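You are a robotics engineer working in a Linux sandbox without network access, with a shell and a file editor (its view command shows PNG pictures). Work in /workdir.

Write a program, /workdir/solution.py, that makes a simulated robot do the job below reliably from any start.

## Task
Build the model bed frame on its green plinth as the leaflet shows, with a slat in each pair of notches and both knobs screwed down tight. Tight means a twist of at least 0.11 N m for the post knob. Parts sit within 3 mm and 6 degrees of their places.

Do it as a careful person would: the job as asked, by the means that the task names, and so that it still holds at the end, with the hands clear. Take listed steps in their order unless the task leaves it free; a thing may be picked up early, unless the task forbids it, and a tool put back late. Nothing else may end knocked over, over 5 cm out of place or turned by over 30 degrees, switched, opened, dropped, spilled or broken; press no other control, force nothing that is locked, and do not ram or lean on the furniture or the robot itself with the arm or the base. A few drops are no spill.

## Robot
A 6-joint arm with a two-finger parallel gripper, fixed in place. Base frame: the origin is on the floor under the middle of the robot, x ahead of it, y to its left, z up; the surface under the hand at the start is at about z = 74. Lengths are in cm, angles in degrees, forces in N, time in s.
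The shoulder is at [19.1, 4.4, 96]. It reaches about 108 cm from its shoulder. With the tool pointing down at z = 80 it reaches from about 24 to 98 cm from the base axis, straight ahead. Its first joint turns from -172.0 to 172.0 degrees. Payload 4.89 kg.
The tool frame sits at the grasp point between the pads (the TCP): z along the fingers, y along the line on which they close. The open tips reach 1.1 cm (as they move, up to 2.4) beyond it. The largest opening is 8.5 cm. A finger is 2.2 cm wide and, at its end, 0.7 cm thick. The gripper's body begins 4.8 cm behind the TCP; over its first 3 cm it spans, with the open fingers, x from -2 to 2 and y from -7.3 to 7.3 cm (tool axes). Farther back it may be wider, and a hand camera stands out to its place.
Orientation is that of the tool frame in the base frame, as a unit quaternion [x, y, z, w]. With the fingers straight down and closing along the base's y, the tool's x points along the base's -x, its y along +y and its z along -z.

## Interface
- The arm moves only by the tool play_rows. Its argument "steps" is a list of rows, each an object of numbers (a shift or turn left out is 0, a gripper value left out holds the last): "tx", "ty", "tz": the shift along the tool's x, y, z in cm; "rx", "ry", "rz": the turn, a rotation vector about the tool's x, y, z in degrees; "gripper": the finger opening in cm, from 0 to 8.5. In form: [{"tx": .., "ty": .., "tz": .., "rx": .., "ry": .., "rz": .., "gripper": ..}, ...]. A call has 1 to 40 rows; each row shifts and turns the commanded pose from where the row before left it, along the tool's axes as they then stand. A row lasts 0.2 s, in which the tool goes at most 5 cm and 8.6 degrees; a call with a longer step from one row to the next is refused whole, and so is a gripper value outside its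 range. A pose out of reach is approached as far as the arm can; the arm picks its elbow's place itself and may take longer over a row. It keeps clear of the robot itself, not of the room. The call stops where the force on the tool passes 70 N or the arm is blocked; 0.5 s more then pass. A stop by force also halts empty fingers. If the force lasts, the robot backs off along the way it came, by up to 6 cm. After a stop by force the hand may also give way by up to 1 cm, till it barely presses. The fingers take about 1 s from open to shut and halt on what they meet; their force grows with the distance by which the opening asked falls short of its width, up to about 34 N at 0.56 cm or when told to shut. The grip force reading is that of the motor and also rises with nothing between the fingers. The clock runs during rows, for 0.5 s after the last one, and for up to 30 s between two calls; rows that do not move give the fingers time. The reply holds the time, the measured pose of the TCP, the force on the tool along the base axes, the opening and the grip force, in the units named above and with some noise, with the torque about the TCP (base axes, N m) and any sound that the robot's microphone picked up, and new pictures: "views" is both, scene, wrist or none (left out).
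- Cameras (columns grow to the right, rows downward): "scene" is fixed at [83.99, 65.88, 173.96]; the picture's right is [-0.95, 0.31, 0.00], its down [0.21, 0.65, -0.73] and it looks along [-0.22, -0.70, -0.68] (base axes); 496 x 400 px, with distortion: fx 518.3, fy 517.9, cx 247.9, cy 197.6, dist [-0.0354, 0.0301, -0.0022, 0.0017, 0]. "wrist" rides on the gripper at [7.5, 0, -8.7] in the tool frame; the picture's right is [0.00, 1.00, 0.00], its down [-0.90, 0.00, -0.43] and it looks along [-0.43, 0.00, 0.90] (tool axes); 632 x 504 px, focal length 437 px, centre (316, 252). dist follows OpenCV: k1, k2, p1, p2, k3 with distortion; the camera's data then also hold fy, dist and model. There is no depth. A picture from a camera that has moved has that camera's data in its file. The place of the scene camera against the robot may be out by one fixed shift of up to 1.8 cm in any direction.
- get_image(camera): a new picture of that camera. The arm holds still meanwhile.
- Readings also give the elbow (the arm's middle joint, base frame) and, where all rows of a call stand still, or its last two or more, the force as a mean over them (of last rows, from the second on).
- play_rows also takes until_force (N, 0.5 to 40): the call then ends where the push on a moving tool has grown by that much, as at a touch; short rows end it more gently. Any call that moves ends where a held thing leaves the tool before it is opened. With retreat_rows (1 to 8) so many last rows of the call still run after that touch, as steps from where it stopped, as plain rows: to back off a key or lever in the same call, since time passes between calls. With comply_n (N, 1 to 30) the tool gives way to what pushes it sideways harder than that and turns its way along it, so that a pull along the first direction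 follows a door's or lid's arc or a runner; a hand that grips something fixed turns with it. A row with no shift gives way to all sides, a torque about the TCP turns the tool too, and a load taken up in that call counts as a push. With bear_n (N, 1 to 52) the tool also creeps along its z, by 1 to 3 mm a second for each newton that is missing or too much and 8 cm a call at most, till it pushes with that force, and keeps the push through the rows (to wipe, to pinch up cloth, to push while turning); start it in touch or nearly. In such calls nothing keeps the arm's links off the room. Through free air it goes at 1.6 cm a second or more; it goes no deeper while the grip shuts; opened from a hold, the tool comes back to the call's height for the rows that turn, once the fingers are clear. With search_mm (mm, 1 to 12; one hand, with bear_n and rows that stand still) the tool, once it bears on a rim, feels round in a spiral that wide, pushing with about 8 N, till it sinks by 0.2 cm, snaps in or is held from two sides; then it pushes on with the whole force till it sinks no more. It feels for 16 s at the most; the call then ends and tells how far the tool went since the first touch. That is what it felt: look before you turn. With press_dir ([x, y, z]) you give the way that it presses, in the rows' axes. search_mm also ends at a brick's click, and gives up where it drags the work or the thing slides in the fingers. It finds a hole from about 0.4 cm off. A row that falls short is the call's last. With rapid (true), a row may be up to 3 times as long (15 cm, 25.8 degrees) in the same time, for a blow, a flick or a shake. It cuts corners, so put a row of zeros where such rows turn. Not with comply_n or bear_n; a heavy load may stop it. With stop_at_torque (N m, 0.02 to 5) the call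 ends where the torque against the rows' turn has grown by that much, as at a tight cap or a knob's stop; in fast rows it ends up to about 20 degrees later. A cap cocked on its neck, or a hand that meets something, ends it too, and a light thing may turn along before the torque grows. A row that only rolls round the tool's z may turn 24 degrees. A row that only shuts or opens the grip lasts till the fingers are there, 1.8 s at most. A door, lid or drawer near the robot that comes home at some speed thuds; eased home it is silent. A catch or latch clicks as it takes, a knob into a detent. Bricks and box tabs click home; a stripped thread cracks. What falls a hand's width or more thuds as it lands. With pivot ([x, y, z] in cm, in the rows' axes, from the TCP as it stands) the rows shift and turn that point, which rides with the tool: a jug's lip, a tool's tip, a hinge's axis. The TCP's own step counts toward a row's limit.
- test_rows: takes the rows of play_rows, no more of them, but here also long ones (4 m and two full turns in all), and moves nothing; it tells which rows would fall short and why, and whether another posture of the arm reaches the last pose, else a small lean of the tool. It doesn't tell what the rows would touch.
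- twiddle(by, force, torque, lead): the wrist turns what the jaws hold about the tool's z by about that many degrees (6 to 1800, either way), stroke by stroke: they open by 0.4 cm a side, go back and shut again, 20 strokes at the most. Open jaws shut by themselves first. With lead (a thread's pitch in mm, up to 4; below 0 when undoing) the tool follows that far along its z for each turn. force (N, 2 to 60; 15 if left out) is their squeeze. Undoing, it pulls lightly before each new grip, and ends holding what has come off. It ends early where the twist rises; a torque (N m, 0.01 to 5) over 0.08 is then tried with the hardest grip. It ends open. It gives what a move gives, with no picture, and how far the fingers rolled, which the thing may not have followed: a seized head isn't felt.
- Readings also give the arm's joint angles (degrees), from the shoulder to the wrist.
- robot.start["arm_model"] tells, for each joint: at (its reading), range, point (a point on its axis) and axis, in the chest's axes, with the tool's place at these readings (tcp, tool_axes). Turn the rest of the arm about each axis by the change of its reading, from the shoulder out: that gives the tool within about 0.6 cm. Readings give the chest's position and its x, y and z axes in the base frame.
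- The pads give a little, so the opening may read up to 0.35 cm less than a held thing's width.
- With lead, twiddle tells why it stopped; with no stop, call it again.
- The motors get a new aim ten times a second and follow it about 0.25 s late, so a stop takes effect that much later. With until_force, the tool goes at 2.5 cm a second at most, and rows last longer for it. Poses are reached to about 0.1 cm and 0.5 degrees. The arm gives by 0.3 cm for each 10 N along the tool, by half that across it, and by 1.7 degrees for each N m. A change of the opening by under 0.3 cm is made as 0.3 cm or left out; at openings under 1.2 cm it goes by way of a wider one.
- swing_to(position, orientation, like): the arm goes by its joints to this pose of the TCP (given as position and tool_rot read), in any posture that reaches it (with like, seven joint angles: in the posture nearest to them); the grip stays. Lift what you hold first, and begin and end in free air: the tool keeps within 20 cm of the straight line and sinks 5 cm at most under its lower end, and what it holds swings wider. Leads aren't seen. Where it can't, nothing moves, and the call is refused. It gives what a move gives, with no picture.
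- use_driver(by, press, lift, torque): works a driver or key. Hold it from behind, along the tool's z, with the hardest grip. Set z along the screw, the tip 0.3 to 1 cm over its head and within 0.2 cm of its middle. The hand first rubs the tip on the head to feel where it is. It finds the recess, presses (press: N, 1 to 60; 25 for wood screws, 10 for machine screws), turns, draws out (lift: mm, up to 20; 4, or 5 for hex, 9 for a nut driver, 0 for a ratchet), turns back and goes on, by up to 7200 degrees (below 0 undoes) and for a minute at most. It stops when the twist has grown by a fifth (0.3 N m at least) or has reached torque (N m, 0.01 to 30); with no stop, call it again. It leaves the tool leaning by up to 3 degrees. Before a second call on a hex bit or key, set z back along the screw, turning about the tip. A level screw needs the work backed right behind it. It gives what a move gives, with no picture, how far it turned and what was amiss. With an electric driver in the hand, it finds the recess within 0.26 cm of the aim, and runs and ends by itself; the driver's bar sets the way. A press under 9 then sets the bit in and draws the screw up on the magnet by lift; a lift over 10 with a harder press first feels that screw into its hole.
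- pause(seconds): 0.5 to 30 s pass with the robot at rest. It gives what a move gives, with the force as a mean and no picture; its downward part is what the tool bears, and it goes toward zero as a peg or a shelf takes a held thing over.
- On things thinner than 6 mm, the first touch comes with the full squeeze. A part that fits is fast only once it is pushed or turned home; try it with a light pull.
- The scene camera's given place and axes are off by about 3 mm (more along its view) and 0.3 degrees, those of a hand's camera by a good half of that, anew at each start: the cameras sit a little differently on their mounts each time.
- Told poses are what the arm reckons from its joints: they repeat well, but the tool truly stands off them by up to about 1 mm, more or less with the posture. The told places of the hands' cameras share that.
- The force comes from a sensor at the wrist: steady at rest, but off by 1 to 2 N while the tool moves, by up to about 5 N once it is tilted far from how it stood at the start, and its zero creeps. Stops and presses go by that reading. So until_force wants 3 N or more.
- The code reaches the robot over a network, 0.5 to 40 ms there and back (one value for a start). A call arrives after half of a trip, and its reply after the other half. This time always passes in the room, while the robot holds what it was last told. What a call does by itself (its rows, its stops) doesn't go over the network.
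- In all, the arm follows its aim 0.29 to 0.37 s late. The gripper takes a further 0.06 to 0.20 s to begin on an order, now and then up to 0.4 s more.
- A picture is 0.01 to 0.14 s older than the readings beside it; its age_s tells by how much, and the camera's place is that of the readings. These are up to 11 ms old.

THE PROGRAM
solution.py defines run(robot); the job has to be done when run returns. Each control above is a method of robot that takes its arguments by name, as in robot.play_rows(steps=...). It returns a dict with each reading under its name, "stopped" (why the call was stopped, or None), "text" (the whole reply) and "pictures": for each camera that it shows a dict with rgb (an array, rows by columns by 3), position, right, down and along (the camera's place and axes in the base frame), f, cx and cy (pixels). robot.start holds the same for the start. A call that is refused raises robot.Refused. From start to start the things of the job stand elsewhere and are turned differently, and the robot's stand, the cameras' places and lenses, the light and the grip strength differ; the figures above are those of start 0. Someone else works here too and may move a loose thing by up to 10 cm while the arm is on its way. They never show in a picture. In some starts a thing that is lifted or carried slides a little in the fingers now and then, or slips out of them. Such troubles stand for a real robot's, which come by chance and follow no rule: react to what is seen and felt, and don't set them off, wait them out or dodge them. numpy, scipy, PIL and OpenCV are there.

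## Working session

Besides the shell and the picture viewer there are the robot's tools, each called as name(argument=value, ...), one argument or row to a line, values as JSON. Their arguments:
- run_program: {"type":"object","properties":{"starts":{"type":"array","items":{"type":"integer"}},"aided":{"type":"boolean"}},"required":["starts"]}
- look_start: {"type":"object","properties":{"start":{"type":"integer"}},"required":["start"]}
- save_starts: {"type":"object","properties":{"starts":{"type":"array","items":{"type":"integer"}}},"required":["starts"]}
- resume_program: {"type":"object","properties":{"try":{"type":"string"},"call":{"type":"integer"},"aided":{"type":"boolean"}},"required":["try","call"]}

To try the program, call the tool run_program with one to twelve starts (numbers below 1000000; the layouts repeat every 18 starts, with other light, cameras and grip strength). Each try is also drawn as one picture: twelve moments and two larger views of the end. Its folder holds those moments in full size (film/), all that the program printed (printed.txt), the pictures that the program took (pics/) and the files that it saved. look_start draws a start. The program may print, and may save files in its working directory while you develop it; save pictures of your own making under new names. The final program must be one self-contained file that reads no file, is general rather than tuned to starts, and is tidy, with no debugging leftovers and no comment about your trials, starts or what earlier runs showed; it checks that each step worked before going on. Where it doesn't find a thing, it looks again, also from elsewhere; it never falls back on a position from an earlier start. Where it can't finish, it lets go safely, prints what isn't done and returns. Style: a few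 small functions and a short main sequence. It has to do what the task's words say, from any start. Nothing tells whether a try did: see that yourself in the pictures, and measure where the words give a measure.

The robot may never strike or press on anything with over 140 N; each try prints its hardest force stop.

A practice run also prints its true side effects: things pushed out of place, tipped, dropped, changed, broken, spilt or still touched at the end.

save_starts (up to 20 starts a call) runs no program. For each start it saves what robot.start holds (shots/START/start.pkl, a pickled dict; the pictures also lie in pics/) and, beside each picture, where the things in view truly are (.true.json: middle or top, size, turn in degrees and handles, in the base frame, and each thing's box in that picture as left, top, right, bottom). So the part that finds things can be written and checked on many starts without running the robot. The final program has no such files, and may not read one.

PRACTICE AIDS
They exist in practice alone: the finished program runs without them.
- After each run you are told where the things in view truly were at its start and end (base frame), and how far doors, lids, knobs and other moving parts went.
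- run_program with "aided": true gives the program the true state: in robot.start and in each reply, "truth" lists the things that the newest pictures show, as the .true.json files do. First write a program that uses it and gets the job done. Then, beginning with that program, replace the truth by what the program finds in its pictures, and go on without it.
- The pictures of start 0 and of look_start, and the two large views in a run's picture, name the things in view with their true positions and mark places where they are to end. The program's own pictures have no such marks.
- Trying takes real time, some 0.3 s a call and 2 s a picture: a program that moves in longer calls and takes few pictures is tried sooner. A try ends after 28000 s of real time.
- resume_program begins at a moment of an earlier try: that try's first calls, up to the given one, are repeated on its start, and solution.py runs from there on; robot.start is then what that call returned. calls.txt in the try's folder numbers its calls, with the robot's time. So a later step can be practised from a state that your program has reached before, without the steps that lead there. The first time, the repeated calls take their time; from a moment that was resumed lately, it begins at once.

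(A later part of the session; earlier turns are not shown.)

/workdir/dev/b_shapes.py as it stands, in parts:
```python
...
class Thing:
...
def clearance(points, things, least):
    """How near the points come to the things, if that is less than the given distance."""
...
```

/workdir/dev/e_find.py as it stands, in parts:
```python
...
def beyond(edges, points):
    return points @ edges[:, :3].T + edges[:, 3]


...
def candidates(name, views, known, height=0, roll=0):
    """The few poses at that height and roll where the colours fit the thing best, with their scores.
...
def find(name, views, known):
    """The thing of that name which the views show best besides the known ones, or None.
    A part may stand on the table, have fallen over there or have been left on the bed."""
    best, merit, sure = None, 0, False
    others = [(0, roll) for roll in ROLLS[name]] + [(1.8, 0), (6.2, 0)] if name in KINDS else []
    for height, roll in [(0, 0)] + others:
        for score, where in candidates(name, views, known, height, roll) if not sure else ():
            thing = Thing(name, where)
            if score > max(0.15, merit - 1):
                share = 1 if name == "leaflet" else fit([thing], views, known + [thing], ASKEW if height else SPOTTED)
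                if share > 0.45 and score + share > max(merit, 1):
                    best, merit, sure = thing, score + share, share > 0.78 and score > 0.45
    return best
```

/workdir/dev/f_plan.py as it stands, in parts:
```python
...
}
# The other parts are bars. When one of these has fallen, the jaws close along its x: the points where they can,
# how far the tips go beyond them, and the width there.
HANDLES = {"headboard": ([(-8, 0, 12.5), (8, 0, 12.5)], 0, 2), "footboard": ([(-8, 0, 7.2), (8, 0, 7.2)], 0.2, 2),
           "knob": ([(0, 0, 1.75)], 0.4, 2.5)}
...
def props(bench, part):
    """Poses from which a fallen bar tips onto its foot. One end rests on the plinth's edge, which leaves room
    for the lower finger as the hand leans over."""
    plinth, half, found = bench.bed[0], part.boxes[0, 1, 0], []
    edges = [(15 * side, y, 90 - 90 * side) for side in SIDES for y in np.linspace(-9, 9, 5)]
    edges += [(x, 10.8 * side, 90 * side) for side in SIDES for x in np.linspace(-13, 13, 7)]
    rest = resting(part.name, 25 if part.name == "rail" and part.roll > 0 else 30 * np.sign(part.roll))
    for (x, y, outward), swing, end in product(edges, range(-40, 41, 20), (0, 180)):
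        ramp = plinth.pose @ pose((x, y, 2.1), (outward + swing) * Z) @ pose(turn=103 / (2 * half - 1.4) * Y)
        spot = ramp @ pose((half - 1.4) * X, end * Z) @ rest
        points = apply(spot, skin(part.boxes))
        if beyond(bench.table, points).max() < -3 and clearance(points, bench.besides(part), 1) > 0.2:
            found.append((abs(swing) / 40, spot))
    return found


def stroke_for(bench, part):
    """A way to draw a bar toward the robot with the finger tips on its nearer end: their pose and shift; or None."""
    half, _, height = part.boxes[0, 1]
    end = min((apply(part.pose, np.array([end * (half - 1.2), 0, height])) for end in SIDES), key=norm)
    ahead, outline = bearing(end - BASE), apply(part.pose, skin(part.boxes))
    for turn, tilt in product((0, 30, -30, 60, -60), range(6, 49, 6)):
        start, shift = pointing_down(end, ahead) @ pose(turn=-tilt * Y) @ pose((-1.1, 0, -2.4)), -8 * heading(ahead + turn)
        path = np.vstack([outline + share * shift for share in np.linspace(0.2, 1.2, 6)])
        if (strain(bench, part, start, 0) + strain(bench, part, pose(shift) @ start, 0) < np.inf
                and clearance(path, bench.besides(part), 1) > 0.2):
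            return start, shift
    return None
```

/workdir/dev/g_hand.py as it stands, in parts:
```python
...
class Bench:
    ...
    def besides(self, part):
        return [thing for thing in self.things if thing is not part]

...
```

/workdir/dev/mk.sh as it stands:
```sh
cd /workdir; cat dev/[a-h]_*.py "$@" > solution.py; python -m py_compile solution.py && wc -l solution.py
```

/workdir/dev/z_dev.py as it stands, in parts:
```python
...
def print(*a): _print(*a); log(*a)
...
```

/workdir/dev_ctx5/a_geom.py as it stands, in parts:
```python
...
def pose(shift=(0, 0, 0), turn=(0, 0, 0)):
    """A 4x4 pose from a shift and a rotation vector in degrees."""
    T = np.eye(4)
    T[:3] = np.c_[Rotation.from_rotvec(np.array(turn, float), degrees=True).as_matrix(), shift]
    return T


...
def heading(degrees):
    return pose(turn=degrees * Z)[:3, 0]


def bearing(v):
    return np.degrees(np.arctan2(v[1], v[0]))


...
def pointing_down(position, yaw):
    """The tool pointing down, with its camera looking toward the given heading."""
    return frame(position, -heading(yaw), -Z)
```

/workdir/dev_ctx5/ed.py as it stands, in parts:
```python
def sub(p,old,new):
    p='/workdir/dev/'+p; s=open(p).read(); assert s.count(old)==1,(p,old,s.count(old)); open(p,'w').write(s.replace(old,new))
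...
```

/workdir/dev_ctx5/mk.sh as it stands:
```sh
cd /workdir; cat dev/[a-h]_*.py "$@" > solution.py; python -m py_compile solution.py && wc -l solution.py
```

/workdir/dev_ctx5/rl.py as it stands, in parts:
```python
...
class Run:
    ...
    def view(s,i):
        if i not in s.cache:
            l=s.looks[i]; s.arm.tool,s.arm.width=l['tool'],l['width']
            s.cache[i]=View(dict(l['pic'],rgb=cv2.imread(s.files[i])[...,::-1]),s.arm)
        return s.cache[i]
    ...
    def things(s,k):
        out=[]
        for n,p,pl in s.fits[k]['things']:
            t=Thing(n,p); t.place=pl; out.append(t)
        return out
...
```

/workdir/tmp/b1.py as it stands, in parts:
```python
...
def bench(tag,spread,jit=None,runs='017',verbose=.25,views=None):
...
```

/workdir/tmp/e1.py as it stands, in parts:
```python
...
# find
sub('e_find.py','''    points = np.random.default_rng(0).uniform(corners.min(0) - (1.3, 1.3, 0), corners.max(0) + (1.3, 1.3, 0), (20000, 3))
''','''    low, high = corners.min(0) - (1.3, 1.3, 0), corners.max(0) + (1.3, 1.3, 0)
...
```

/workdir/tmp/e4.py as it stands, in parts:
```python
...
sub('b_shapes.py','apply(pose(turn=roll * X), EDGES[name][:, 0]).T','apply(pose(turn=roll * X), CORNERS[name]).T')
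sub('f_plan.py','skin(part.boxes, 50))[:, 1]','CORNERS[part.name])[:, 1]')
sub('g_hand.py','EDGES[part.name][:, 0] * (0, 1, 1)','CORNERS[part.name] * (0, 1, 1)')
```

```bash
cd /workdir; cat dev/g_hand.py
```

```text
# ------------------------------------------------------------------ the work bench

class Bench:
    """The arm, and what it knows of the things round it. The plinth comes first in the bed."""

    def __init__(self, robot):
        self.arm, self.bed, self.loose, self.fixed = Arm(robot), [], [], []
        self.held, self.grip, self.held_width = None, np.eye(4), 0
        self.table = self.walls = np.zeros((0, 4))

    @property
    def things(self):
        return self.bed + self.loose + self.fixed

    def besides(self, part):
        return [thing for thing in self.things if thing is not part]

    def hold(self, part):
        self.held, self.grip, self.held_width = part, inv(self.arm.tool) @ part.pose, self.arm.width

    def carry(self, way, **options):
        """Moves the arm and the part that it holds; returns whether they touched something."""
        stopped, part = self.arm.follow(way, **options), self.held
        if part:
            part.pose = self.arm.tool @ self.grip
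            if self.arm.width < self.held_width - 0.4 or "left the tool" in (stopped or ""):
                self.held = None
                self.loose.remove(part)
                raise Trouble(f"the {part.name} slipped out")
        if stopped and not options:
            raise Trouble(f"the arm was stopped: {stopped}")
        return bool(stopped)

    def move(self, *goals, step=2.5, **options):
        return self.carry(through([self.arm.tool, *goals], step), **options)

    def load(self):
        return apply(self.grip, skin(self.held.boxes)) if self.held else np.zeros((1, 3))

    def can_bring(self, goal):
        """Whether the part can be brought to the goal the way it is held, if only just."""
        T, opening = goal @ inv(self.grip), round(self.arm.width + 0.4, 1)
        return (stretch(T) < ARM and abs(roll_of(T)) < 174 and room_for(T, opening, self.besides(self.held)) > -0.2
                and (overhang(T, hand_skin(opening), self.walls) < 1).all())

    def within_bounds(self, T):
        """The pose, shifted off the walls and into reach."""
        points = np.vstack([hand_skin(round(self.arm.width, 1)), self.load()])
        return drawn_in(pose(-overhang(T, points, self.walls) @ self.walls[:, :3]) @ T)

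    def lift_for(self, T):
        """By how much a pose has to be raised for the hand and its load to pass over everything."""
        others, opening, load = self.besides(self.held), round(self.arm.width, 1), self.load()
        for lift in range(45):
            above = self.within_bounds(raised(T, lift))
            points = apply(above, load)
            gap = clearance(points, others, room_for(above, opening, others))
            if gap > (1.2 if self.held else 2) and min(points[:, 2].min() - TABLE, over_table(above, opening)) > 0.7:
                return lift
        raise Trouble("there is no clear way")

    def travel(self, goal):
        """Goes to the goal over what is in the way; a load is carried no higher than it takes."""
        level = (min if self.held else max)(self.arm.tool[2, 3], goal[2, 3])
        start, end = (raised(T, level - T[2, 3]) for T in (self.arm.tool, goal))
        line = [start] + between(start, end, 2.5)
        lifts, count = np.array([self.lift_for(T) for T in line]), np.arange(len(line))
        lifts = (lifts - 1.5 * (abs(count - count[:, None]) - 2).clip(0)).max(1)
        way = [self.within_bounds(raised(T, lift)) for T, lift in zip(line, lifts)]
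        self.move(way[0], *way, way[-1], goal, step=3)

    def look_from(self, T):
        self.travel(self.within_bounds(raised(T, self.lift_for(T))))
        return self.arm.look()

    def seat(self, name, place):
        """Where a part belongs, as the things that carry its two ends really stand."""
        ends = []
        for end in SIDES:
            point = apply(place, end * X * BOXES[name][:, 1, 0].max())
            carrier = min((thing for thing in self.bed if KINDS[name].carrier in thing.name),
                          key=lambda thing: norm(thing.place[:3, 3] - point))
            ends.append(apply(carrier.pose @ inv(carrier.place), point))
        return pose(np.mean(ends, 0), bearing(ends[1] - ends[0]) * Z)

    def watch_bed(self, views):
        if fit_either(self.bed, views, self.things, AT_REST, NUDGED) < 0.45:
            raise Trouble("the bed isn't where it was")


# ------------------------------------------------------------------ looking round

def overlook(bench, target, ahead, height=42):
    """A picture from high up with the target near its middle."""
    return bench.look_from(pointing_down(target - 10 * heading(ahead) + height * Z, ahead))


def find_plinth(bench):
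    """Looks round from high up for the plinth's green, then at it. A bed that has been moved follows it."""
    high, views = np.r_[bench.arm.tool[:2, 3], TABLE + 42], []
    for turns in ((0, -60, 60), (120, 170, -120)):
        views += [bench.look_from(pointing_down(high, bearing(high) + turn)) for turn in turns]
        for turn in (-20, 20):
            score, green = next(candidates("plinth", views, []))
            views += [overlook(bench, green[:3, 3], bearing(green[:3, 3]) + turn)] if score > 0.25 else []
        if plinth := find("plinth", views, []):
            bench.bed = bench.bed or [plinth]
            was = inv(bench.bed[0].pose)
            change = max((plinth.pose @ pose(turn=yaw * Z) @ was for yaw in (0, 180)), key=np.trace)
            return set_poses(bench.bed, [change @ thing.pose for thing in bench.bed])
    raise Trouble("the plinth isn't in sight")


def bed_is_there(bench):
    views = [overlook(bench, plinth.position, bearing(plinth.position), 30) for plinth in bench.bed[:1]]
    return bool(views) and fit(bench.bed, views, bench.bed, ROUGHLY) > 0.6


def map_table(bench, turn):
    """Looks round from over the plinth, for the camera's mount, the leaflet, the table's edges and the walls."""
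    arm, plinth = bench.arm, bench.bed[0]
    ahead = bearing(plinth.position) + turn
    views = [bench.look_from(pointing_down(plinth.position + 42 * Z, ahead + yaw) @ pose(turn=-18 * Y))
             for yaw in (-80, 0, 80)]
    close = [bench.look_from(pointing_down(plinth.position + height * Z, ahead + yaw))
             for yaw, height in ((125, 24), (35, 20), (-55, 24), (-145, 20))]
    fit(bench.bed, close, bench.bed, ROUGHLY)
    if len(bench.bed) == 1 and calibrate(arm, plinth, close) < 0.75:
        raise Trouble("the plinth isn't where it was")
    bench.watch_bed(close)
    if not (leaflet := find("leaflet", views + close, bench.bed)):
        raise Trouble("the leaflet isn't in sight")
    bench.fixed, bench.table = [leaflet], table_edges(views + close, [leaflet])
    bench.walls = bench.table[beyond(bench.table, BASE) < 0] - (0, 0, 0, 1)
    return views + close


def sweep(bench, turn):
    """Pictures all along the table, taken from its front."""
    front, plinth = max(bench.table, key=lambda edge: beyond(edge[None], BASE)[0]), bench.bed[0]
    middle = plinth.position - front[:3] * (beyond(front[None], plinth.position) + 22)
    return [overlook(bench, middle + along * np.cross(front[:3], Z), bearing(-front) + turn, 38)
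            for along in (-36, -14, 14, 36)]


def find_parts(bench, views):
    """Makes the list of loose parts anew; returns whether all are there. Those now due may have been dropped."""
    due = STEPS[len(bench.bed) - 1][0]
    bench.loose = [part for part in bench.loose
                   if part.position[2] > TABLE + 0.5 and fit([part], views, bench.things, ASKEW) > 0.65]
    for name, count in Counter(name for name, _ in STEPS).items():
        for _ in range(count - sum(thing.name == name for thing in bench.things)):
            if part := find(name, views, bench.things):
                bench.loose.append(part)
                part.doubtful = name == due or part.roll != 0
    return len(bench.bed + bench.loose) > len(STEPS)


def survey(bench, turn):
    """Finds everything afresh; where a part is missing, it looks again from other sides."""
    high = np.r_[bench.arm.tool[:2, 3], TABLE + 42]
    bench.travel(bench.within_bounds(pointing_down(high, bearing(high))))
    bench.arm.grip(8.5)
    if not bed_is_there(bench):
        find_plinth(bench)
    views = map_table(bench, turn)
    for more in (0, 50, -50):
        views += sweep(bench, turn + more)
        if find_parts(bench, views):
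            return


# ------------------------------------------------------------------ handling

def take(bench, part, goals):
    """Looks at the part from close by, grips it for the way to one of its goals and lifts it a little."""
    arm, width = bench.arm, width_of(part)
    arm.grip(width + 1.2)
    pick = part.pose @ plan(bench, part, goals).pick
    view = bench.look_from(pose(11 * unit(Z - pick[:3, 2])) @ pick)
    if fit([part], [view], bench.things, ROUGHLY) < 0.5 or not (way := plan(bench, part, goals)):
        raise Trouble(f"the {part.name} isn't where it was")
    pick = part.pose @ way.pick
    bench.travel(raised(pick, 4))
    if fit([part], [arm.look()], bench.things, SEATED) < 0.4:
        raise Trouble(f"the {part.name} has been moved")
    if bench.move(pick, step=0.5, until_force=5):
        raise Trouble(f"the fingers met something at the {part.name}")
    slack = (inv(pick) @ arm.tool)[:3, 3] * (1, 0, 1)
    arm.grip(0)
    if abs(arm.width - width + 0.1) > 0.35:
        raise Trouble(f"the {part.name} isn't in the fingers")
    part.pose = arm.tool @ inv(way.grasp @ pose(slack))
    bench.hold(part)
    bench.move(raised(arm.tool, 1.5), step=1)
    return way


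def line_up(bench, place, stance, attempt):
    """Carries the part over its seat and lines it up by sight; returns the height that it has to reach."""
    arm, part = bench.arm, bench.held
    kind, aside = KINDS[part.name], bench.bed[0].pose[:3, :3] @ ((0.8, 0, 0), (1.2, 0.6, 0.6), (0.5, -0.6, 1))[attempt]
    bench.travel(pose(aside + (kind.depth + 1.5) * Z) @ bench.seat(part.name, place) @ stance @ inv(bench.grip))
    view = arm.look()
    if fit_either([part], [view], bench.things, AS_GRIPPED, SLID, 0.03 if attempt else 0.12) < 0.4:
        raise Trouble(f"the {part.name} has shifted in the fingers")
    bench.hold(part)
    bench.watch_bed([view])
    goal = bench.seat(part.name, place) @ stance
    if not bench.can_bring(goal):
        raise Trouble(f"the {part.name} can't be put in as it is held")
    gate = raised(goal, kind.depth + 0.5) @ inv(bench.grip)
    bench.move(gate, step=1)
    arm.settle(gate)
    return goal[2, 3]


def let_down(bench, height, first_grip):
    """Lowers the part till it bears, and on a rim feels round for the opening; returns whether it went in.
    The part may hang as it was first gripped or as it was last seen."""
    arm = bench.arm
    low, high = sorted(arm.tool[2, 3] + height - (arm.tool @ grip)[2, 3] for grip in (first_grip, bench.grip))
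    bench.move(raised(arm.tool, low - 0.4 - arm.tool[2, 3]), step=0.2, until_force=7)
    for radius in (0.12, 0.22):
        if arm.tool[2, 3] > high + 0.25:
            circle = [pose(radius * heading(a)) @ arm.tool for a in range(0, 361, 45)] + [arm.tool] * 3
            bench.carry(circle, bear_n=5, press_dir=list(-arm.tool[2, :3]))
    return arm.tool[2, 3] < high + 0.25


def let_go(bench):
    """Opens the fingers a little and draws them off upward."""
    arm = bench.arm
    arm.grip(min(arm.width + 0.6, 8.5))
    bench.held = None
    bench.move(drawn_in(raised(arm.tool, 2)), drawn_in(raised(arm.tool, 7)), step=2)


def set_down(bench, spot):
    """Lowers the part onto the spot and draws the fingers back the way they point."""
    arm, part = bench.arm, bench.held
    bench.travel(raised(spot, 1.5) @ inv(bench.grip))
    bench.move(raised(spot, -0.6) @ inv(bench.grip), step=0.1, until_force=3)
    arm.grip(arm.width + 0.5)
    part.pose, part.doubtful, bench.held = spot, True, None
    bench.move(drawn_in(arm.tool @ pose(-3 * Z)), step=0.5)
    let_go(bench)


def examine(bench, part):
    """Looks at a loose part from three sides for the way it lies."""
    middle, along, results = part.middle, part.pose[:3, 0], []
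    low = apply(part.pose, CORNERS[part.name] * (0, 1, 1))[:, 2].min()
    ground = frame([*middle[:2], max(low, TABLE)], along, unit(Z - along[2] * along))
    bench.arm.grip(8.5)
    views = [bench.look_from(pointing_down(middle + 13 * Z, bearing(middle - BASE) + turn)) for turn in (-70, 0, 70)]
    for roll, turn in product((0, *ROLLS[part.name]), range(0, 360, 15 if part.name == "knob" else 180)):
        part.pose = ground @ pose(turn=turn * Z) @ resting(part.name, roll)
        results.append((fit_either([part], views, bench.things, TOPPLED, PROPPED) - 0.03 * bool(roll), part.pose))
    share, part.pose = max(results, key=lambda result: result[0])
    part.doubtful = False
    if share < 0.55:
        raise Trouble(f"the {part.name} isn't where it was")


def draw(bench, part, start, shift):
    """Presses the shut finger tips on the part and draws it along."""
    arm, part.doubtful = bench.arm, True
    arm.grip(0)
    bench.travel(raised(start, 1.5))
    if bench.move(raised(start, -0.5), step=0.15, until_force=3):
        bench.move(pose(shift) @ arm.tool, step=0.4, bear_n=6, press_dir=list(-arm.tool[2, :3]))
        part.pose = pose(shift) @ part.pose
    bench.move(drawn_in(raised(arm.tool, 6)))


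def rearrange(bench, part):
    """Takes one step toward having the part upright and within easy reach; returns whether there was one."""
    bar, rolls = part.name not in HANDLES, {0, part.roll, int(np.clip(part.roll, -90, 90))}
    spots = [spot for roll in rolls for spot in free_spots(bench, part, roll)]
    spots += props(bench, part) if bar and abs(part.roll) == 90 else []
    if plan(bench, part, spots):
        set_down(bench, take(bench, part, spots).goal)
    elif bar and not part.roll and (stroke := stroke_for(bench, part)):
        draw(bench, part, *stroke)
    else:
        return False
    return True


def choose(bench, name, goals):
    """A loose part of that name, made ready to go straight to one of the goals. The handiest comes first."""
    for part in sorted((part for part in bench.loose if part.name == name),
                       key=lambda part: (bool(part.roll) or not plan(bench, part, goals), norm(part.position))):
        for _ in range(6):
            if part.doubtful:
                examine(bench, part)
            if not part.roll and plan(bench, part, goals):
                return part
            if not rearrange(bench, part):
                break
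    raise Trouble(f"no {name} is in sight that can be put in")


def put_in(bench, name, place):
    """Takes a part of that name and leaves it on its seat."""
    seat = bench.seat(name, place)
    part = choose(bench, name, stances(name, seat))
    stance, grip = inv(seat) @ take(bench, part, stances(name, seat)).goal, bench.grip
    if not any(let_down(bench, line_up(bench, place, stance, attempt), grip) for attempt in range(3)):
        raise Trouble(f"the {name} doesn't go in")
    let_go(bench)
    return part


def tighten(bench, knob, place):
    """Turns the knob down its thread till the twist holds at the set torque."""
    arm, ahead = bench.arm, bearing(knob.position)
    arm.grip(3.6)
    view = bench.look_from(pointing_down(knob.position + 12 * Z, ahead))
    bench.watch_bed([view])
    seat = knob.pose = bench.seat("knob", place)
    if fit([knob], [view], bench.things, ROUGHLY) < 0.45 or not sits(knob, seat):
        raise Trouble("the knob isn't on its stud")
    above = pointing_down(seat[:3, 3] + 6.3 * Z, ahead)
    bench.move(above)
    arm.settle(above)
    if bench.move(raised(arm.tool, -3), step=0.4, until_force=5):
        raise Trouble("the fingers met something at the knob")
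    for _ in range(6):
        stopped = arm.read(arm.robot.twiddle(by=1200, force=15, torque=TIGHT, lead=1))
        if "torque asked for" in (stopped or "") and arm.reply["fingers rolled"] < 15:
            return let_go(bench)
    raise Trouble("the knob doesn't get tight")


def sits(part, seat):
    """Whether the part is over its seat, with no corner higher than it should be."""
    tops = [apply(where, skin(part.boxes, 30))[:, 2] for where in (part.pose, seat)]
    return norm((part.pose - seat)[:2, 3]) < 0.5 and (tops[0] - tops[1]).max() < 0.3


def confirm(bench, part, place):
    """Checks from two sides that the part sits in its place, and notes how each part of the bed stands."""
    part.pose = bench.seat(part.name, place)
    views = [bench.look_from(pointing_down(part.position + 13 * Z, bearing(side * part.pose[:3, 1]))) for side in SIDES]
    bench.watch_bed(views)
    for thing in bench.bed:
        fit([thing], views, bench.things, SEATED)
    seat = part.pose = bench.seat(part.name, place)
    if fit_either([part], views, bench.things, SEATED, ASKEW) < 0.45 or not sits(part, seat):
        raise Trouble(f"the {part.name} doesn't sit in its place")


def free_hand(bench):
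    """Sets down what the hand holds, and lifts the hand clear."""
    part = bench.held
    for _, spot in free_spots(bench, part, part.roll) if part else ():
        if bench.can_bring(spot):
            return set_down(bench, spot)
    if part:
        bench.move(raised(bench.arm.tool, TABLE - 1 - part.position[2]), step=0.3, until_force=3)
    let_go(bench)
```

```bash
cd /workdir; cat dev/z_dev.py dev/scen.py dev/rl.py dev/sum.sh dev/ed.py dev/util.py; cat py; ls runs | tail -30
```

```text
import time, pickle, sys
np.set_printoptions(precision=2, suppress=True, linewidth=200)
NAMES={'model plinth':'plinth','model headboard':'headboard','model footboard':'footboard','side rail':'rail','center beam':'beam','bed slat':'slat','post knob':'knob','bed frame leaflet':'leaflet'}
DEV=dict(truth=[],n=0,bench=None,looks=[],fits=[])
def log(*a,level=1):
    line=' '.join(str(x) for x in ('%6.1f'%DEV['bench'].arm.reply['time'] if DEV['bench'] else '',*a))
    open('log.txt','a').write(('  ' if level==1 else '# ')+line+'\n')
def diff(A,B):
    D=inv(A)@B; return '%s %s'%(D[:3,3],np.round(turn_of(D),1))
def against_truth(part):
    c=[t for t in DEV['truth'] if NAMES.get(t['name'])==part.name]
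    if not c: return ''
    mid=apply(part.pose,part.hull.mean(0)[:,0]); t=min(c,key=lambda t:norm(t['centre']-mid))
    y=t['yaw']+{'headboard':-90,'footboard':-90,'slat':90}.get(part.name,0)
    return 'truth %s yaw %.1f tilt %s'%((t['centre']-mid)@part.pose[:3,:3],(y-bearing(part.pose[:3,0])+90)%180-90,t['tilt'])
class Spy:
    def __init__(s,robot): s.r=robot; s.start=robot.start; s.Refused=robot.Refused; DEV['truth']=robot.start.get('truth',[])
    def __getattr__(s,k):
        def call(**kw):
            o=getattr(s.r,k)(**kw)
            if k=='get_image': DEV['truth']=o.get('truth',[]); DEV['pic']={a:b for a,b in list(o['pictures'].values())[0].items() if a!='rgb'}
            if k=='twiddle': log('   twiddle',o['fingers rolled'],o['stopped'],o['position'],o['wrist_force'])
            if k=='play_rows' and o['stopped'] and 'as much as was asked' not in o['stopped']: log('   STOP',o['position'],o['stopped'][:90])
            return o
        return call
def wrap(where,name,after=None,before=None):
    f=where[name] if isinstance(where,dict) else getattr(where,name)
    def g(*a,**k):
        c=before(*a,**k) if before else None
        r=f(*a,**k)
        if after: after(r,c,*a,**k)
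        return r
    if isinstance(where,dict): where[name]=g
    else: setattr(where,name,g)
G=globals()
def state(things): return [(t.name,t.pose,t.place) for t in things]
def _init(r,c,b,robot): DEV['bench']=b
wrap(Bench,'__init__',_init)
def _look(v,c,arm):
    v.n=len(DEV['looks']); DEV['looks'].append(dict(pic=DEV['pic'],tool=arm.tool,width=arm.width,mount=arm.mount,truth=DEV['truth'],time=arm.reply['time'],why=[sys._getframe(k).f_code.co_name for k in (2,3,4)]))
wrap(Arm,'look',_look)
def _fit0(group,views,things,spread): return group[0].pose,state(things),[sys._getframe(k).f_code.co_name for k in (2,3,4,5)]
def _fit(q,c,group,views,things,spread):
    kind=[k for k in ('SPOTTED','ROUGHLY','ASKEW','AS_GRIPPED','SLID','AT_REST','NUDGED','SEATED','TOPPLED','PROPPED') if G[k] is spread][0]
    DEV['fits'].append(dict(q=q,kind=kind,why=c[2],views=[v.n for v in views],things=c[1],group=[things.index(t) for t in group],after=group[0].pose,mount=DEV['bench'].arm.mount))
    if c[2][0] not in ('find','confirm') and 'examine' not in c[2]:
        log('   fit',[w for w in c[2] if w not in('watch_bed','fit_either')][0],group[0].name,kind,'v%d q%.2f'%(views[-1].n,q),diff(c[0],group[0].pose),against_truth(group[0]) if len(group)==1 and len(views)<3 else '',level=2)
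wrap(G,'fit',_fit,_fit0)
wrap(G,'find',lambda r,c,name,views,*a: log('   find',name,'NONE' if r is None else '%s %.0f %s'%(r.position,bearing(r.pose[:3,0]),name in ROLLS and r.roll),level=1 if r is None else 2))
wrap(G,'calibrate',lambda r,c,arm,*a: log('calibrate %.2f'%r,diff(MOUNT,arm.mount)))
wrap(G,'survey',lambda r,c,b,turn: log('survey',len(b.bed),len(b.loose),(-b.table[:,3]).round(1)))
wrap(G,'put_in',None,lambda b,name,place: log(name))
wrap(G,'set_down',None,lambda b,spot: log('   SET DOWN',spot[:3,3],'roll %.0f'%np.degrees(np.arctan2(spot[2,1],spot[2,2])),'hand %.0f -> %.0f'%tuple(np.degrees(np.arccos(-T[2,2])) for T in (b.arm.tool,spot@inv(b.grip)))))
wrap(G,'examine',lambda r,c,b,p: log('   examine',p.name,'roll',p.roll,p.middle,'%.0f'%bearing(p.pose[:3,0]),against_truth(p),{k:round(float(max(f['q'] for f in DEV['fits'][c:] if Thing(p.name,f['after']).roll==k)),2) for k in (0,*ROLLS[p.name])}),lambda b,p: len(DEV['fits']))
wrap(G,'draw',None,lambda b,p,s,d: log('   DRAW',s[:3,3],'tilt %.0f'%np.degrees(np.arccos(-s[2,2])),d))
wrap(G,'let_down',lambda r,c,b,h,g: log('   down %.2f'%(b.held.position[2]-h),'' if r else 'NOT IN',level=2 if r else 1))
wrap(Bench,'carry',lambda r,c,b,way,**k: 'bear_n' in k and b.held and log('   WIGGLE %.2f'%(b.held.position[2]-c)),lambda b,way,**k: b.held and b.held.position[2])
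_print=print
def print(*a): _print(*a); log(*a)
_run=run
def run(robot):
    t0=time.time()
    try: _run(Spy(robot))
    finally:
        log('real %.0f s cpu %.0f'%(time.time()-t0,time.process_time())); pickle.dump((DEV['looks'],DEV['fits']),open('state.pkl','wb'))
# usage: scen.py RUN TIME STEPS [extra.py] : build a solution that restores the bench as of sim time TIME and does STEPS more steps
from rl import *
import subprocess
run,t,n=sys.argv[1],float(sys.argv[2]),int(sys.argv[3])
r=Run(run); k=max(k for k,f in enumerate(r.fits) if r.looks[f['views'][-1]]['time']<=t and f['why'][0]!='find')
b=bench_of(r,k)
st=lambda L:[(t.name,t.pose.tolist(),t.place.tolist()) for t in L]
src=f'''
STATE={dict(bed=st(b.bed),fixed=st(b.fixed),loose=st(b.loose),table=b.table.tolist(),walls=b.walls.tolist(),mount=r.arm.mount.tolist())!r}
def _restore(b):
    for k in ('bed','fixed','loose'):
        for n,p,pl in STATE[k]:
            t=Thing(n,np.array(p)); t.place=np.array(pl); getattr(b,k).append(t)
    b.table,b.walls,b.arm.mount=(np.array(STATE[k]) for k in ('table','walls','mount'))
_b0=Bench.__init__
def _b1(b,robot): _b0(b,robot); _restore(b)
Bench.__init__=_b1
_survey=survey; FIRST=[1]
def scenario(b): return False
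def survey(b,turn):
    if FIRST and FIRST.pop() and scenario(b): return
    _survey(b,turn)
_confirm=confirm; LEFT=[{n}]
class Done(BaseException): pass
def confirm(*a):
    _confirm(*a); LEFT[0]-=1
    if not LEFT[0]: raise Done
_fh=free_hand; TRIES=[4]
def free_hand(b):
    TRIES[0]-=1
    if TRIES[0]<0: raise Done
    _fh(b)
_run2=run
def run(robot):
    with suppress(Done): _run2(robot)
'''
open('/workdir/tmp/y_state.py','w').write(src)
print(len(b.bed),len(b.loose),subprocess.run(['sh','dev/mk.sh','dev/z_dev.py','tmp/y_state.py',*sys.argv[4:]],capture_output=True,text=True,cwd='/workdir'))
import sys; sys.path.insert(0,'/workdir/dev')
from util import *
import cv2
class Run:
    def __init__(s,name):
        s.dir=glob.glob('/workdir/runs/'+name)[0]
        s.looks,s.fits=pickle.load(open(s.dir+'/state.pkl','rb'))
        s.files=sorted(glob.glob(s.dir+'/pics/*_wrist.png'))[1:]
        s.arm=FakeArm(); s.arm.mount=s.looks[-1]['mount']; s.cache={}
    def view(s,i):
        if i not in s.cache:
            l=s.looks[i]; s.arm.tool,s.arm.width=l['tool'],l['width']
            s.cache[i]=View(dict(l['pic'],rgb=cv2.imread(s.files[i])[...,::-1]),s.arm)
        return s.cache[i]
    def views(s,why,upto=999): return [s.view(i) for i,l in enumerate(s.looks[:upto]) if set(why.split())&set(l['why'])]
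    def truth(s,upto=20):
        tr=[]
        for l in s.looks[:upto]:
            for t in l['truth']:
                if t['name'] in NAMES and not any(t['name']==u['name'] and np.allclose(t['centre'],u['centre'],atol=.3) for u in tr): tr.append(t)
        return [truth_thing(t) for t in tr]
    def things(s,k):
        out=[]
        for n,p,pl in s.fits[k]['things']:
            t=Thing(n,p); t.place=pl; out.append(t)
        return out
def over(view,group,things,scale=2,crop=None):
    im=cv2.resize((255*(view.rgb[...,::-1].clip(0,255)/255)**.7).astype(np.uint8),None,fx=scale,fy=scale,interpolation=cv2.INTER_CUBIC)
    e=view.edges(group,things,2); P=(view.project(e.points)+.5)*scale-.5
    for u,w in zip(P,e.weights):
        if w>.05: cv2.circle(im,(int(round(u[0])),int(round(u[1]))),1,(0,255,0) if w>.6 else (255,128,0),-1)
    if crop:
        c=((view.project(apply(group[0].pose,group[0].hull.mean(0)[:,0]))*scale).astype(int)); im=cv2.copyMakeBorder(im,crop,crop,crop,crop,0)[max(c[1],0):max(c[1],0)+2*crop,max(c[0],0):max(c[0],0)+2*crop]
    return im
def montage(ims,n,out='/workdir/tmp/m.png'):
    ims=list(ims)
    while len(ims)%n: ims.append(ims[0]*0)
    cv2.imwrite(out,np.vstack([np.hstack(ims[i:i+n]) for i in range(0,len(ims),n)]))
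def bench_of(r,k,table=None):
    b=Bench.__new__(Bench); th=r.things(k)
    b.arm=r.arm; b.held=None; b.grip=np.eye(4)
    b.bed=[th[0]]+[t for t in th[1:] if not np.allclose(t.place,np.eye(4))]
    b.fixed=[t for t in th if t.name=='leaflet']; b.loose=[t for t in th if t not in b.bed+b.fixed]
    m=r.arm.mount; V=r.views('map_table',20)[:7]
    b.table=table_edges(V,b.fixed); b.walls=b.table[beyond(b.table,BASE)<0]-(0,0,0,1)
    return b
def why(b,part,T,opening):
    others,hand=b.besides(part),hand_skin(opening)
    return 'str %.1f roll %.0f z %.2f gap %s up %.2f over %s'%(stretch(raised(T,2)),roll_of(T),apply(T,hand)[:,2].min()-74,{o.name:round(float(g),2) for o in others if (g:=room_for(T,opening,[o]))<.6},room_for(raised(T,4),opening,others),overhang(T,hand,b.walls))
cd /workdir
for d in runs/$1_*; do echo "== ${d#runs/}"; grep -v '^#' $d/log.txt | grep -v "twiddle\|calibrate\|survey 1 13" | awk '{ if (NF==2 && $2 ~ /^(headboard|footboard|rail|beam|slat|knob)$/) {n++; last=$2"#"n; next} $1=int($1); if(last!=""){printf "[%s] ", last; last=""} print }' | cut -c1-130 | head -${2:-30}; done
def sub(p,old,new):
    p='/workdir/dev/'+p; s=open(p).read(); assert s.count(old)==1,(p,old,s.count(old)); open(p,'w').write(s.replace(old,new))
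def cut(p,a,b):
    s=open('/workdir/dev/'+p).read(); i=s.index(a); return s[i:s.index(b,i)] if b else s[i:]
import sys,pickle,glob,time,types
import numpy as np
np.set_printoptions(precision=3,suppress=True,linewidth=180)
def lib(*names):
    src=''.join(open(f).read() for f in sorted(glob.glob('/workdir/dev/[a-h]_*.py')))
    m=types.ModuleType('lib'); exec(compile(src,'lib','exec'),m.__dict__); return m
L=lib(); globals().update({k:v for k,v in L.__dict__.items() if not k.startswith('__')})
NAMES={'model plinth':'plinth','model headboard':'headboard','model footboard':'footboard','side rail':'rail','center beam':'beam','bed slat':'slat','post knob':'knob','bed frame leaflet':'leaflet'}
def truth_thing(t):
    k=NAMES[t['name']]; y=t['yaw']+{'headboard':-90,'footboard':-90,'slat':90}.get(k,0)
    return Thing(k,pose([*t['centre'][:2],74],y*Z)@pose([0,-{'headboard':.7,'footboard':.7,'rail':.45}.get(k,0),0]))
class FakeArm:
    def __init__(s): s.mount=MOUNT
def load(i):
    V=pickle.load(open(f'/workdir/data/survey{i}.pkl','rb')); arm=FakeArm(); views=[]
    for v in V:
        arm.tool,arm.width=v['tool'],v['width']; views.append(View(v['pic'],arm))
    tr=[]
    for v in V:
        for t in v['truth']:
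            if not any(t['name']==u['name'] and t['centre']==u['centre'] for u in tr): tr.append(t)
    return arm,views,[truth_thing(t) for t in tr]
def overlay(view,things,scale=1,blockers=None):
    im=cv2.resize(view.rgb[...,::-1].clip(0,255).astype(np.uint8),None,fx=scale,fy=scale,interpolation=cv2.INTER_CUBIC)
    for t in things:
        P=apply(t.pose,EDGES[t.name][:,0]); P=P[view.sees(P,blockers or things)]
        for u in (view.project(P)+.5)*scale-.5: im[int(round(u[1])),int(round(u[0]))]=(0,255,0)
    return im
#!/bin/sh
OMP_NUM_THREADS=1 PYTHONPATH=/workdir/dev:$PYTHONPATH exec python "$@"
022_start55
022_start56
022_start57
022_start59
022_start60
022_start61
022_start62
022_start64
022_start65
022_start66
023_start72
023_start73
023_start74
023_start75
023_start76
023_start77
023_start78
023_start79
023_start80
023_start81
023_start82
023_start83
024_start81
025_start81
026_start81
027_start81
028_start81
029_start81
030_start81
031_start81
```

```bash
cd /workdir; cat runs/031_start81/log.txt | cut -c1-170 | head -70; cat > tmp/t1.py <<'E'
from rl import *
r=Run('031_start81')
for k,f in enumerate(r.fits):
    if f['why'][0]=='find':
        t=Thing(f['things'][f['group'][0]][0],f['after'])
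        if t.name=='rail': print(k,t.name,'q%.2f'%f['q'],t.position,'%.0f'%bearing(t.pose[:3,0]),t.roll,len(f['views']))
E
./py tmp/t1.py
```

```text
#  250.1    fit bed_is_there plinth ROUGHLY v0 q0.89 [ 0.12  0.03 -0.  ] [-0.   0.  -0.1] 
#  287.4    fit map_table plinth ROUGHLY v7 q0.90 [-0.07  0.01  0.  ] [ 0. -0.  0.] 
#  287.4    fit map_table plinth AT_REST v7 q0.90 [-0.   -0.   -0.02] [-0.  0.  0.] 
#  287.4    fit map_table plinth NUDGED v7 q0.90 [-0.   -0.   -0.02] [-0.  0.  0.] 
#  287.4    find leaflet [ 94.5 -57.   74. ] -136 False
#  318.3    find rail [ 85.93 -16.28  74.4 ] -46 90
#  318.3    find rail [100.96   2.86  76.12] -86 -127
#  318.3    find beam [ 61.36 -11.47  74.  ] 38 0
#  318.3    find slat [ 72.91 -46.36  74.  ] 34 0
#  318.3    find slat [ 36.31 -52.98  74.  ] 150 0
#  318.3    find slat [ 56.81 -61.15  74.  ] 133 0
#  318.3    find slat [ 39.32 -39.38  74.  ] 104 0
#  318.3    find slat [ 46.73 -76.35  74.  ] 129 0
#  318.3    find slat [ 34.29 -59.88  74.  ] 140 0
#  318.3    find knob [79.08 -0.33 74.  ] -0 0
#  318.3    find knob [73.81 -2.43 74.  ] -0 0
   318.3 survey 3 11 [ 32.1 118.1  87.7 -46.5]
   318.3 rail
   362.0    examine rail roll 90 [ 84.83 -17.4   74.85] -46 truth [-0.02 -0.05  0.02] yaw -0.2 tilt 90 {0: 0.6, 90: 0.99, -90: 0.84, -127: 0.75}
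#  400.8    fit take rail ROUGHLY v15 q1.00 [-0.03  0.    0.02] [-0. -0. -0.] truth [ 0.01 -0.05 -0.  ] yaw -0.2 tilt 90
#  416.0    fit take rail SEATED v16 q0.98 [-0.03  0.   -0.02] [-0.  0.  0.] truth [ 0.04 -0.05  0.02] yaw -0.2 tilt 90
   420.9    SET DOWN [ 45.44 -44.19  75.38] roll 25 hand 12 -> 64
   469.4    examine rail roll 0 [ 44.77 -43.72  76.71] -137 truth [ 0.02  0.65 -0.11] yaw -0.6 tilt 25 {0: 0.65, 90: 0.55, -90: 0.59, -127: 0.6}
#  487.2    fit take rail ROUGHLY v20 q0.56 [0.   0.22 0.  ] [ 0.   0.  -0.2] truth [ 0.01  0.43 -0.11] yaw -0.4 tilt 25
#  489.6    fit take rail SEATED v21 q0.48 [ 0.02 -0.02  0.  ] [ 0. -0. -0.] truth [-0.    0.45 -0.11] yaw -0.4 tilt 25
#  507.3    fit line_up rail AS_GRIPPED v22 q0.72 [-0.03 -0.01 -0.  ] [ 0.  0. -0.] truth [ 0.09 -0.06 -0.28] yaw -0.3 tilt 0
#  507.3    fit line_up rail SLID v22 q0.97 [ 0.14  0.01 -0.32] [-0.  -0.3  0.1] truth [-0.08 -0.07  0.04] yaw -0.4 tilt 0
#  507.3    fit line_up plinth AT_REST v22 q0.85 [-0.02  0.01  0.03] [ 0. -0.  0.] 
#  507.3    fit line_up plinth NUDGED v22 q0.91 [-0.03  0.01  0.04] [ 0. -0.  0.] 
#  516.6    down -0.06 
#  532.0    fit confirm plinth AT_REST v24 q0.89 [-0.04  0.   -0.04] [ 0.1 -0.1 -0.1] 
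#  532.0    fit confirm plinth NUDGED v24 q0.89 [-0.04  0.   -0.04] [ 0.1 -0.1 -0.1] 
#  532.0    fit confirm rail SEATED v24 q0.99 [-0.   -0.01  0.  ] [-0.  -0.   0.1] truth [-0.04 -0.01  0.06] yaw -0.5 tilt 0
#  532.0    fit confirm rail ASKEW v24 q0.99 [ 0.   -0.01  0.04] [-0.2 -0.1  0.1] truth [-0.04 -0.    0.02] yaw -0.5 tilt 0
   532.0 real 417 s cpu 119
4 rail q0.58 [ 85.848 -18.653  74.   ] 134 0 11
5 rail q0.72 [ 84.086 -18.098  74.   ] -46 0 11
6 rail q0.52 [ 88.078 -20.943  74.   ] 134 0 11
7 rail q0.97 [101.946   2.822  74.   ] 94 0 11
8 rail q0.96 [ 85.927 -16.279  74.4  ] -46 90 11
9 rail q0.73 [ 83.79  -18.365  74.4  ] 134 90 11
10 rail q0.97 [101.946   2.822  74.   ] 94 0 11
11 rail q0.68 [103.644   3.003  74.4  ] -86 90 11
12 rail q0.70 [100.618   2.789  74.4  ] 94 90 11
13 rail q0.63 [103.745   1.467  74.4  ] -86 90 11
14 rail q0.65 [103.555   4.388  74.4  ] -86 90 11
15 rail q0.78 [100.648   2.772  75.3  ] -86 -90 11
16 rail q0.70 [102.942   2.944  75.3  ] 93 -90 11
17 rail q0.70 [102.945   2.908  75.3  ] 94 -90 11
18 rail q0.75 [100.688   2.181  75.3  ] -86 -90 11
19 rail q0.81 [100.957   2.857  76.125] -86 -127 11
20 rail q0.72 [101.069   1.23   76.125] -86 -127 11
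21 rail q0.71 [100.801   5.043  76.125] -86 -127 11
22 rail q0.63 [100.579   8.247  76.125] -86 -127 11
```

```bash
cd /workdir; cat > tmp/t1.py <<'E'
from rl import *
r=Run('031_start81')
k=10; f=r.fits[k]; th=r.things(k); known=th[:-1]
V=[r.view(i) for i in f['views']]
for roll in (0,90,-90,-127):
    print(roll,[(round(float(s),2),w[:2,3].round(1),round(bearing(w[:3,0]))) for s,w in candidates('rail',V,known,0,roll)])
E
./py tmp/t1.py; ls tmp | head -80
```

```text
0 [(0.36, array([ 56.5, -42.5]), -48), (0.35, array([ 57., -43.]), 132), (0.29, array([ 58.5, -45. ]), -48), (0.29, array([ 61. , -47.5]), 132)]
90 [(0.33, array([48. , 10.4]), 92), (0.3, array([51. , 11.1]), -88), (0.3, array([47.5, 12.9]), 92), (0.3, array([50.5, 17.9]), -92)]
-90 [(0.33, array([51. ,  9.1]), 92), (0.32, array([47.5, 16.4]), -88), (0.3, array([48. ,  8.9]), -88), (0.29, array([51. , 11.6]), 92)]
-127 [(0.25, array([50.4, 10.5]), 88), (0.25, array([ 81.2, -44.5]), -124), (0.24, array([ 83.3, -41.9]), -128), (0.24, array([50.9, 17.9]), 84)]
a.png
b.png
b1.py
b2.py
b3.py
base.py
c1.py
col.pkl
d1.py
d2.py
d3.py
e1.py
e2.py
e3.py
e4.py
e5.py
e6.py
e7.py
e8.py
e9.py
f1.py
f2.py
fit.pkl
g1.py
g2.out
g2.pkl
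g2.py
g3.py
g4.py
g5.py
g6.py
h1.py
h2.py
h3.py
h4.py
h5.py
h6.py
h7.py
h8.py
h9.py
i1.py
i2.py
j1.py
j2.py
j3.py
j4.py
j5.py
k1.py
k2.py
k3.py
k4.py
kload.py
l1.py
leaf.py
m.png
m0.png
m1.png
m1.py
m2.py
m3.py
maps.pkl
mont.py
o1.txt
o2.txt
p1.py
p11.pkl
probe.py
rect.py
solution_dev017.py
t1.py
t2.py
t3.py
v1.py
v2.py
v3.py
x1.py
y_knob1.py
y_state.py
```

```bash
cd /workdir; ls runs/031_start81/pics | head -8; ls runs/031_start81/pics/*wrist.png | wc -l; sed -i "s|s.files=sorted(glob.glob(s.dir+'/pics/\*_wrist.png'))\[1:\]|s.files=sorted(glob.glob(s.dir+'/pics/*_wrist.png'))[-len(s.looks):]|" dev/rl.py; grep files dev/rl.py | head -1; ./py tmp/t1.py
```

```text
115_wrist.json
115_wrist.png
117_wrist.json
117_wrist.png
119_wrist.json
119_wrist.png
122_wrist.json
122_wrist.png
25
        s.files=sorted(glob.glob(s.dir+'/pics/*_wrist.png'))[-len(s.looks):]
0 [(0.34, array([102.5,   3. ]), 96), (0.31, array([102. ,   5.5]), 96), (0.29, array([102.5,   2.5]), -88), (0.28, array([102.5,   0.5]), 96)]
90 [(0.4, array([104.5,   3.2]), -84), (0.37, array([101. ,   2.9]), 92), (0.34, array([104.5,   0.7]), -84), (0.33, array([104.5,   5.7]), -84)]
-90 [(0.42, array([100.5,   3.3]), -84), (0.41, array([103.5,   3.1]), 92), (0.34, array([103.5,   0.6]), 92), (0.34, array([100.5,  -0.2]), -84)]
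-127 [(0.54, array([101.6,   2.9]), -84), (0.44, array([101.6,   0.4]), -84), (0.44, array([101.6,   5.5]), -88), (0.4, array([101.1,   7.9]), -84)]
```

```bash
cd /workdir; cat > tmp/e.py <<'E'
from ed import *
sub('e_find.py','''                    best, merit, sure = thing, score + share, share > 0.78 and score > 0.45
''','''                    best, merit, sure = thing, score + share, share > 0.78 and score + share > 1.23
''')
sub('f_plan.py','''        if beyond(bench.table, points).max() < -3 and clearance(points, bench.besides(part), 1) > 0.2:
            found.append((abs(swing) / 40, spot))
''','''        gap = clearance(points, bench.besides(part)[1:], 2.5)
        if gap > 1.2 and clearance(points, [plinth], 1) > 0.2 and beyond(bench.table, points).max() < -3:
            found.append((abs(swing) / 40 + 2.5 - gap, spot))
''')
sub('f_plan.py','''        start, shift = pointing_down(end, ahead) @ pose(turn=-tilt * Y) @ pose((-1.1, 0, -2.4)), -8 * heading(ahead + turn)
''','''        start = pointing_down(end, ahead) @ pose(turn=-tilt * Y) @ pose((-1.1, 0, -2.4))
        shift = -8 * heading(ahead + turn)
''')
sub('f_plan.py','''# The other parts are bars. When one of these has fallen, the jaws close along its x: the points where they can,
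# how far the tips go beyond them, and the width there.
''','''# A fallen board or knob is gripped along its x: the points where it can be, how far the tips go beyond them,
# and the width there. The other parts are bars, which are gripped across as they lie.
''')
E
./py tmp/e.py; awk 'length>120{print FILENAME": "FNR}' dev/[a-h]_*.py; grep -n "" runs/023_start75/calls.txt | awk '{print}' | sed -n 1,3p; grep -v '^#' runs/023_start75/log.txt | tail -32 | cut -c1-150
```

```text
1:1 0.9 s play_rows
2:2 2.5 s play_rows
3:3 6.6 s play_rows
  1648.3 Trouble: no knob is in sight that can be put in.
  1730.9    find knob NONE
  1751.6    find knob NONE
  1770.7 survey 13 1 [ 83.1 -46.   36.6 117.1]
  1770.7 knob
  1784.6 Trouble: the knob isn't where it was.
  1862.9    find knob NONE
  1883.6    find knob NONE
  1902.5    find knob NONE
  1902.5 survey 13 0 [ 36.4 117.7  82.7 -46.3]
  1902.5 knob
  1902.5 Trouble: no knob is in sight that can be put in.
  1984.1    find knob NONE
  2004.8    find knob NONE
  2025.2    find knob NONE
  2025.2 survey 13 0 [ 82.7 -46.3  36.8 117. ]
  2025.2 knob
  2025.2 Trouble: no knob is in sight that can be put in.
  2107.6    find knob NONE
  2128.2    find knob NONE
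  2147.2    find knob NONE
  2147.2 survey 13 0 [ 83.5 -45.8  35.7 116.9]
  2147.2 knob
  2147.2 Trouble: no knob is in sight that can be put in.
  2229.9    find knob NONE
  2250.5    find knob NONE
  2269.5    find knob NONE
  2269.5 survey 13 0 [ 82.9 -46.   36.6 117.1]
  2269.5 knob
  2269.5 Trouble: no knob is in sight that can be put in.
  2274.7 Not done: knob.
  2274.7 real 2638 s cpu 305
```

```bash
cd /workdir; grep -v '^#' runs/023_start75/log.txt | awk '$1>850 && $1<1200' | cut -c1-150; awk '$2>1000 && $2<1030' runs/023_start75/calls.txt; ./py dev/scen.py 023_start75 1019 1
```

```text
   874.2    twiddle 900.0 None [62.71, -48.51, 91.15] [0.3, -0.9, -0.1]
   937.0    twiddle 187.0 the twist at the wrist rose to the torque asked for [62.68, -48.48, 91.16] [0.7, -0.2, -0.2]
   971.4    twiddle 0.0 the twist at the wrist rose to the torque asked for [62.68, -48.48, 91.18] [0.7, -0.4, 0.3]
   996.1 knob
  1017.0    STOP [87.71, -21.42, 81.4] stopped in row 5: the held thing left the tool; the commanded pose is now the measured one
  1019.0 Trouble: the knob slipped out.
  1101.2    find knob NONE
  1122.7 survey 13 1 [ 36.4 117.7  82.7 -46.3]
  1122.7 knob
  1148.4 Trouble: the knob has shifted in the fingers.
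  1148.4    SET DOWN [ 38.89 -38.89  74.  ]
326 1008.0 s play_rows
327 1010.3 s play_rows
328 1010.3 s get_image
329 1012.4 s play_rows
330 1012.4 s get_image
331 1014.7 s play_rows
332 1015.9 s play_rows
333 1017.0 s play_rows
334 1019.0 s play_rows
335 1020.0 s play_rows
336 1021.6 s play_rows
337 1025.8 s play_rows
338 1027.6 s play_rows
13 1 CompletedProcess(args=['sh', 'dev/mk.sh', 'dev/z_dev.py', 'tmp/y_state.py'], returncode=0, stdout='1258 solution.py\n', stderr='')
```

resume_program(
  try="023_start75",
  call=334,
  aided=true,
)

```text
start 75: the program ran to its end; ended at 1521 s after 112 calls; force stops 0; side effects: none; picture: runs/032_start75/film.png
truly, at the start (base frame, cm): model plinth middle [66.1, -34.0, 74.9], turned -136.0 degrees; model headboard middle [93.6, -4.2, 80.8], turned 9.0 degrees; model footboard middle [51.8, -47.2, 77.6], turned 45.0 degrees; side rail middle [77.3, -16.8, 75.5], turned 141.0 degrees; side rail middle [79.5, -10.0, 75.5], turned -41.0 degrees; center beam middle [52.1, -21.7, 74.8], turned -134.0 degrees; bed slat middle [41.8, -46.4, 74.4], turned 38.0 degrees; bed slat middle [55.8, -24.1, 74.4], turned 142.0 degrees; bed slat middle [31.6, -48.9, 74.4], turned -124.0 degrees; bed slat middle [60.0, -61.5, 74.4], turned 145.0 degrees; bed slat middle [50.3, -75.7, 74.4], turned 72.0 degrees; bed slat middle [44.7, -64.9, 74.4], turned 120.0 degrees; post knob middle [89.8, -20.4, 75.4], turned -130.0 degrees; post knob middle [80.0, 3.6, 75.4], turned -89.0 degrees
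truly, at the end (base frame, cm): model plinth middle [66.1, -34.0, 74.9], turned -136.0 degrees; model headboard middle [57.6, -42.2, 81.8], turned 44.0 degrees; model footboard middle [74.6, -25.8, 78.6], turned -136.0 degrees; side rail middle [71.3, -39.4, 79.5], turned 44.0 degrees; side rail middle [60.9, -28.6, 79.5], turned -136.0 degrees; center beam middle [66.1, -34.0, 78.4], turned -136.0 degrees; bed slat middle [64.9, -35.1, 79.6], turned 44.0 degrees; bed slat middle [62.5, -37.5, 79.6], turned -136.0 degrees; bed slat middle [60.0, -39.9, 79.6], turned -136.0 degrees; bed slat middle [69.8, -30.5, 79.6], turned 44.0 degrees; bed slat middle [72.3, -28.1, 79.6], turned -137.0 degrees; bed slat middle [67.4, -32.8, 79.6], turned 44.0 degrees; post knob middle [51.6, -36.9, 89.0], turned 89.0 degrees; post knob middle [62.7, -48.4, 89.0], turned -36.0 degrees
```

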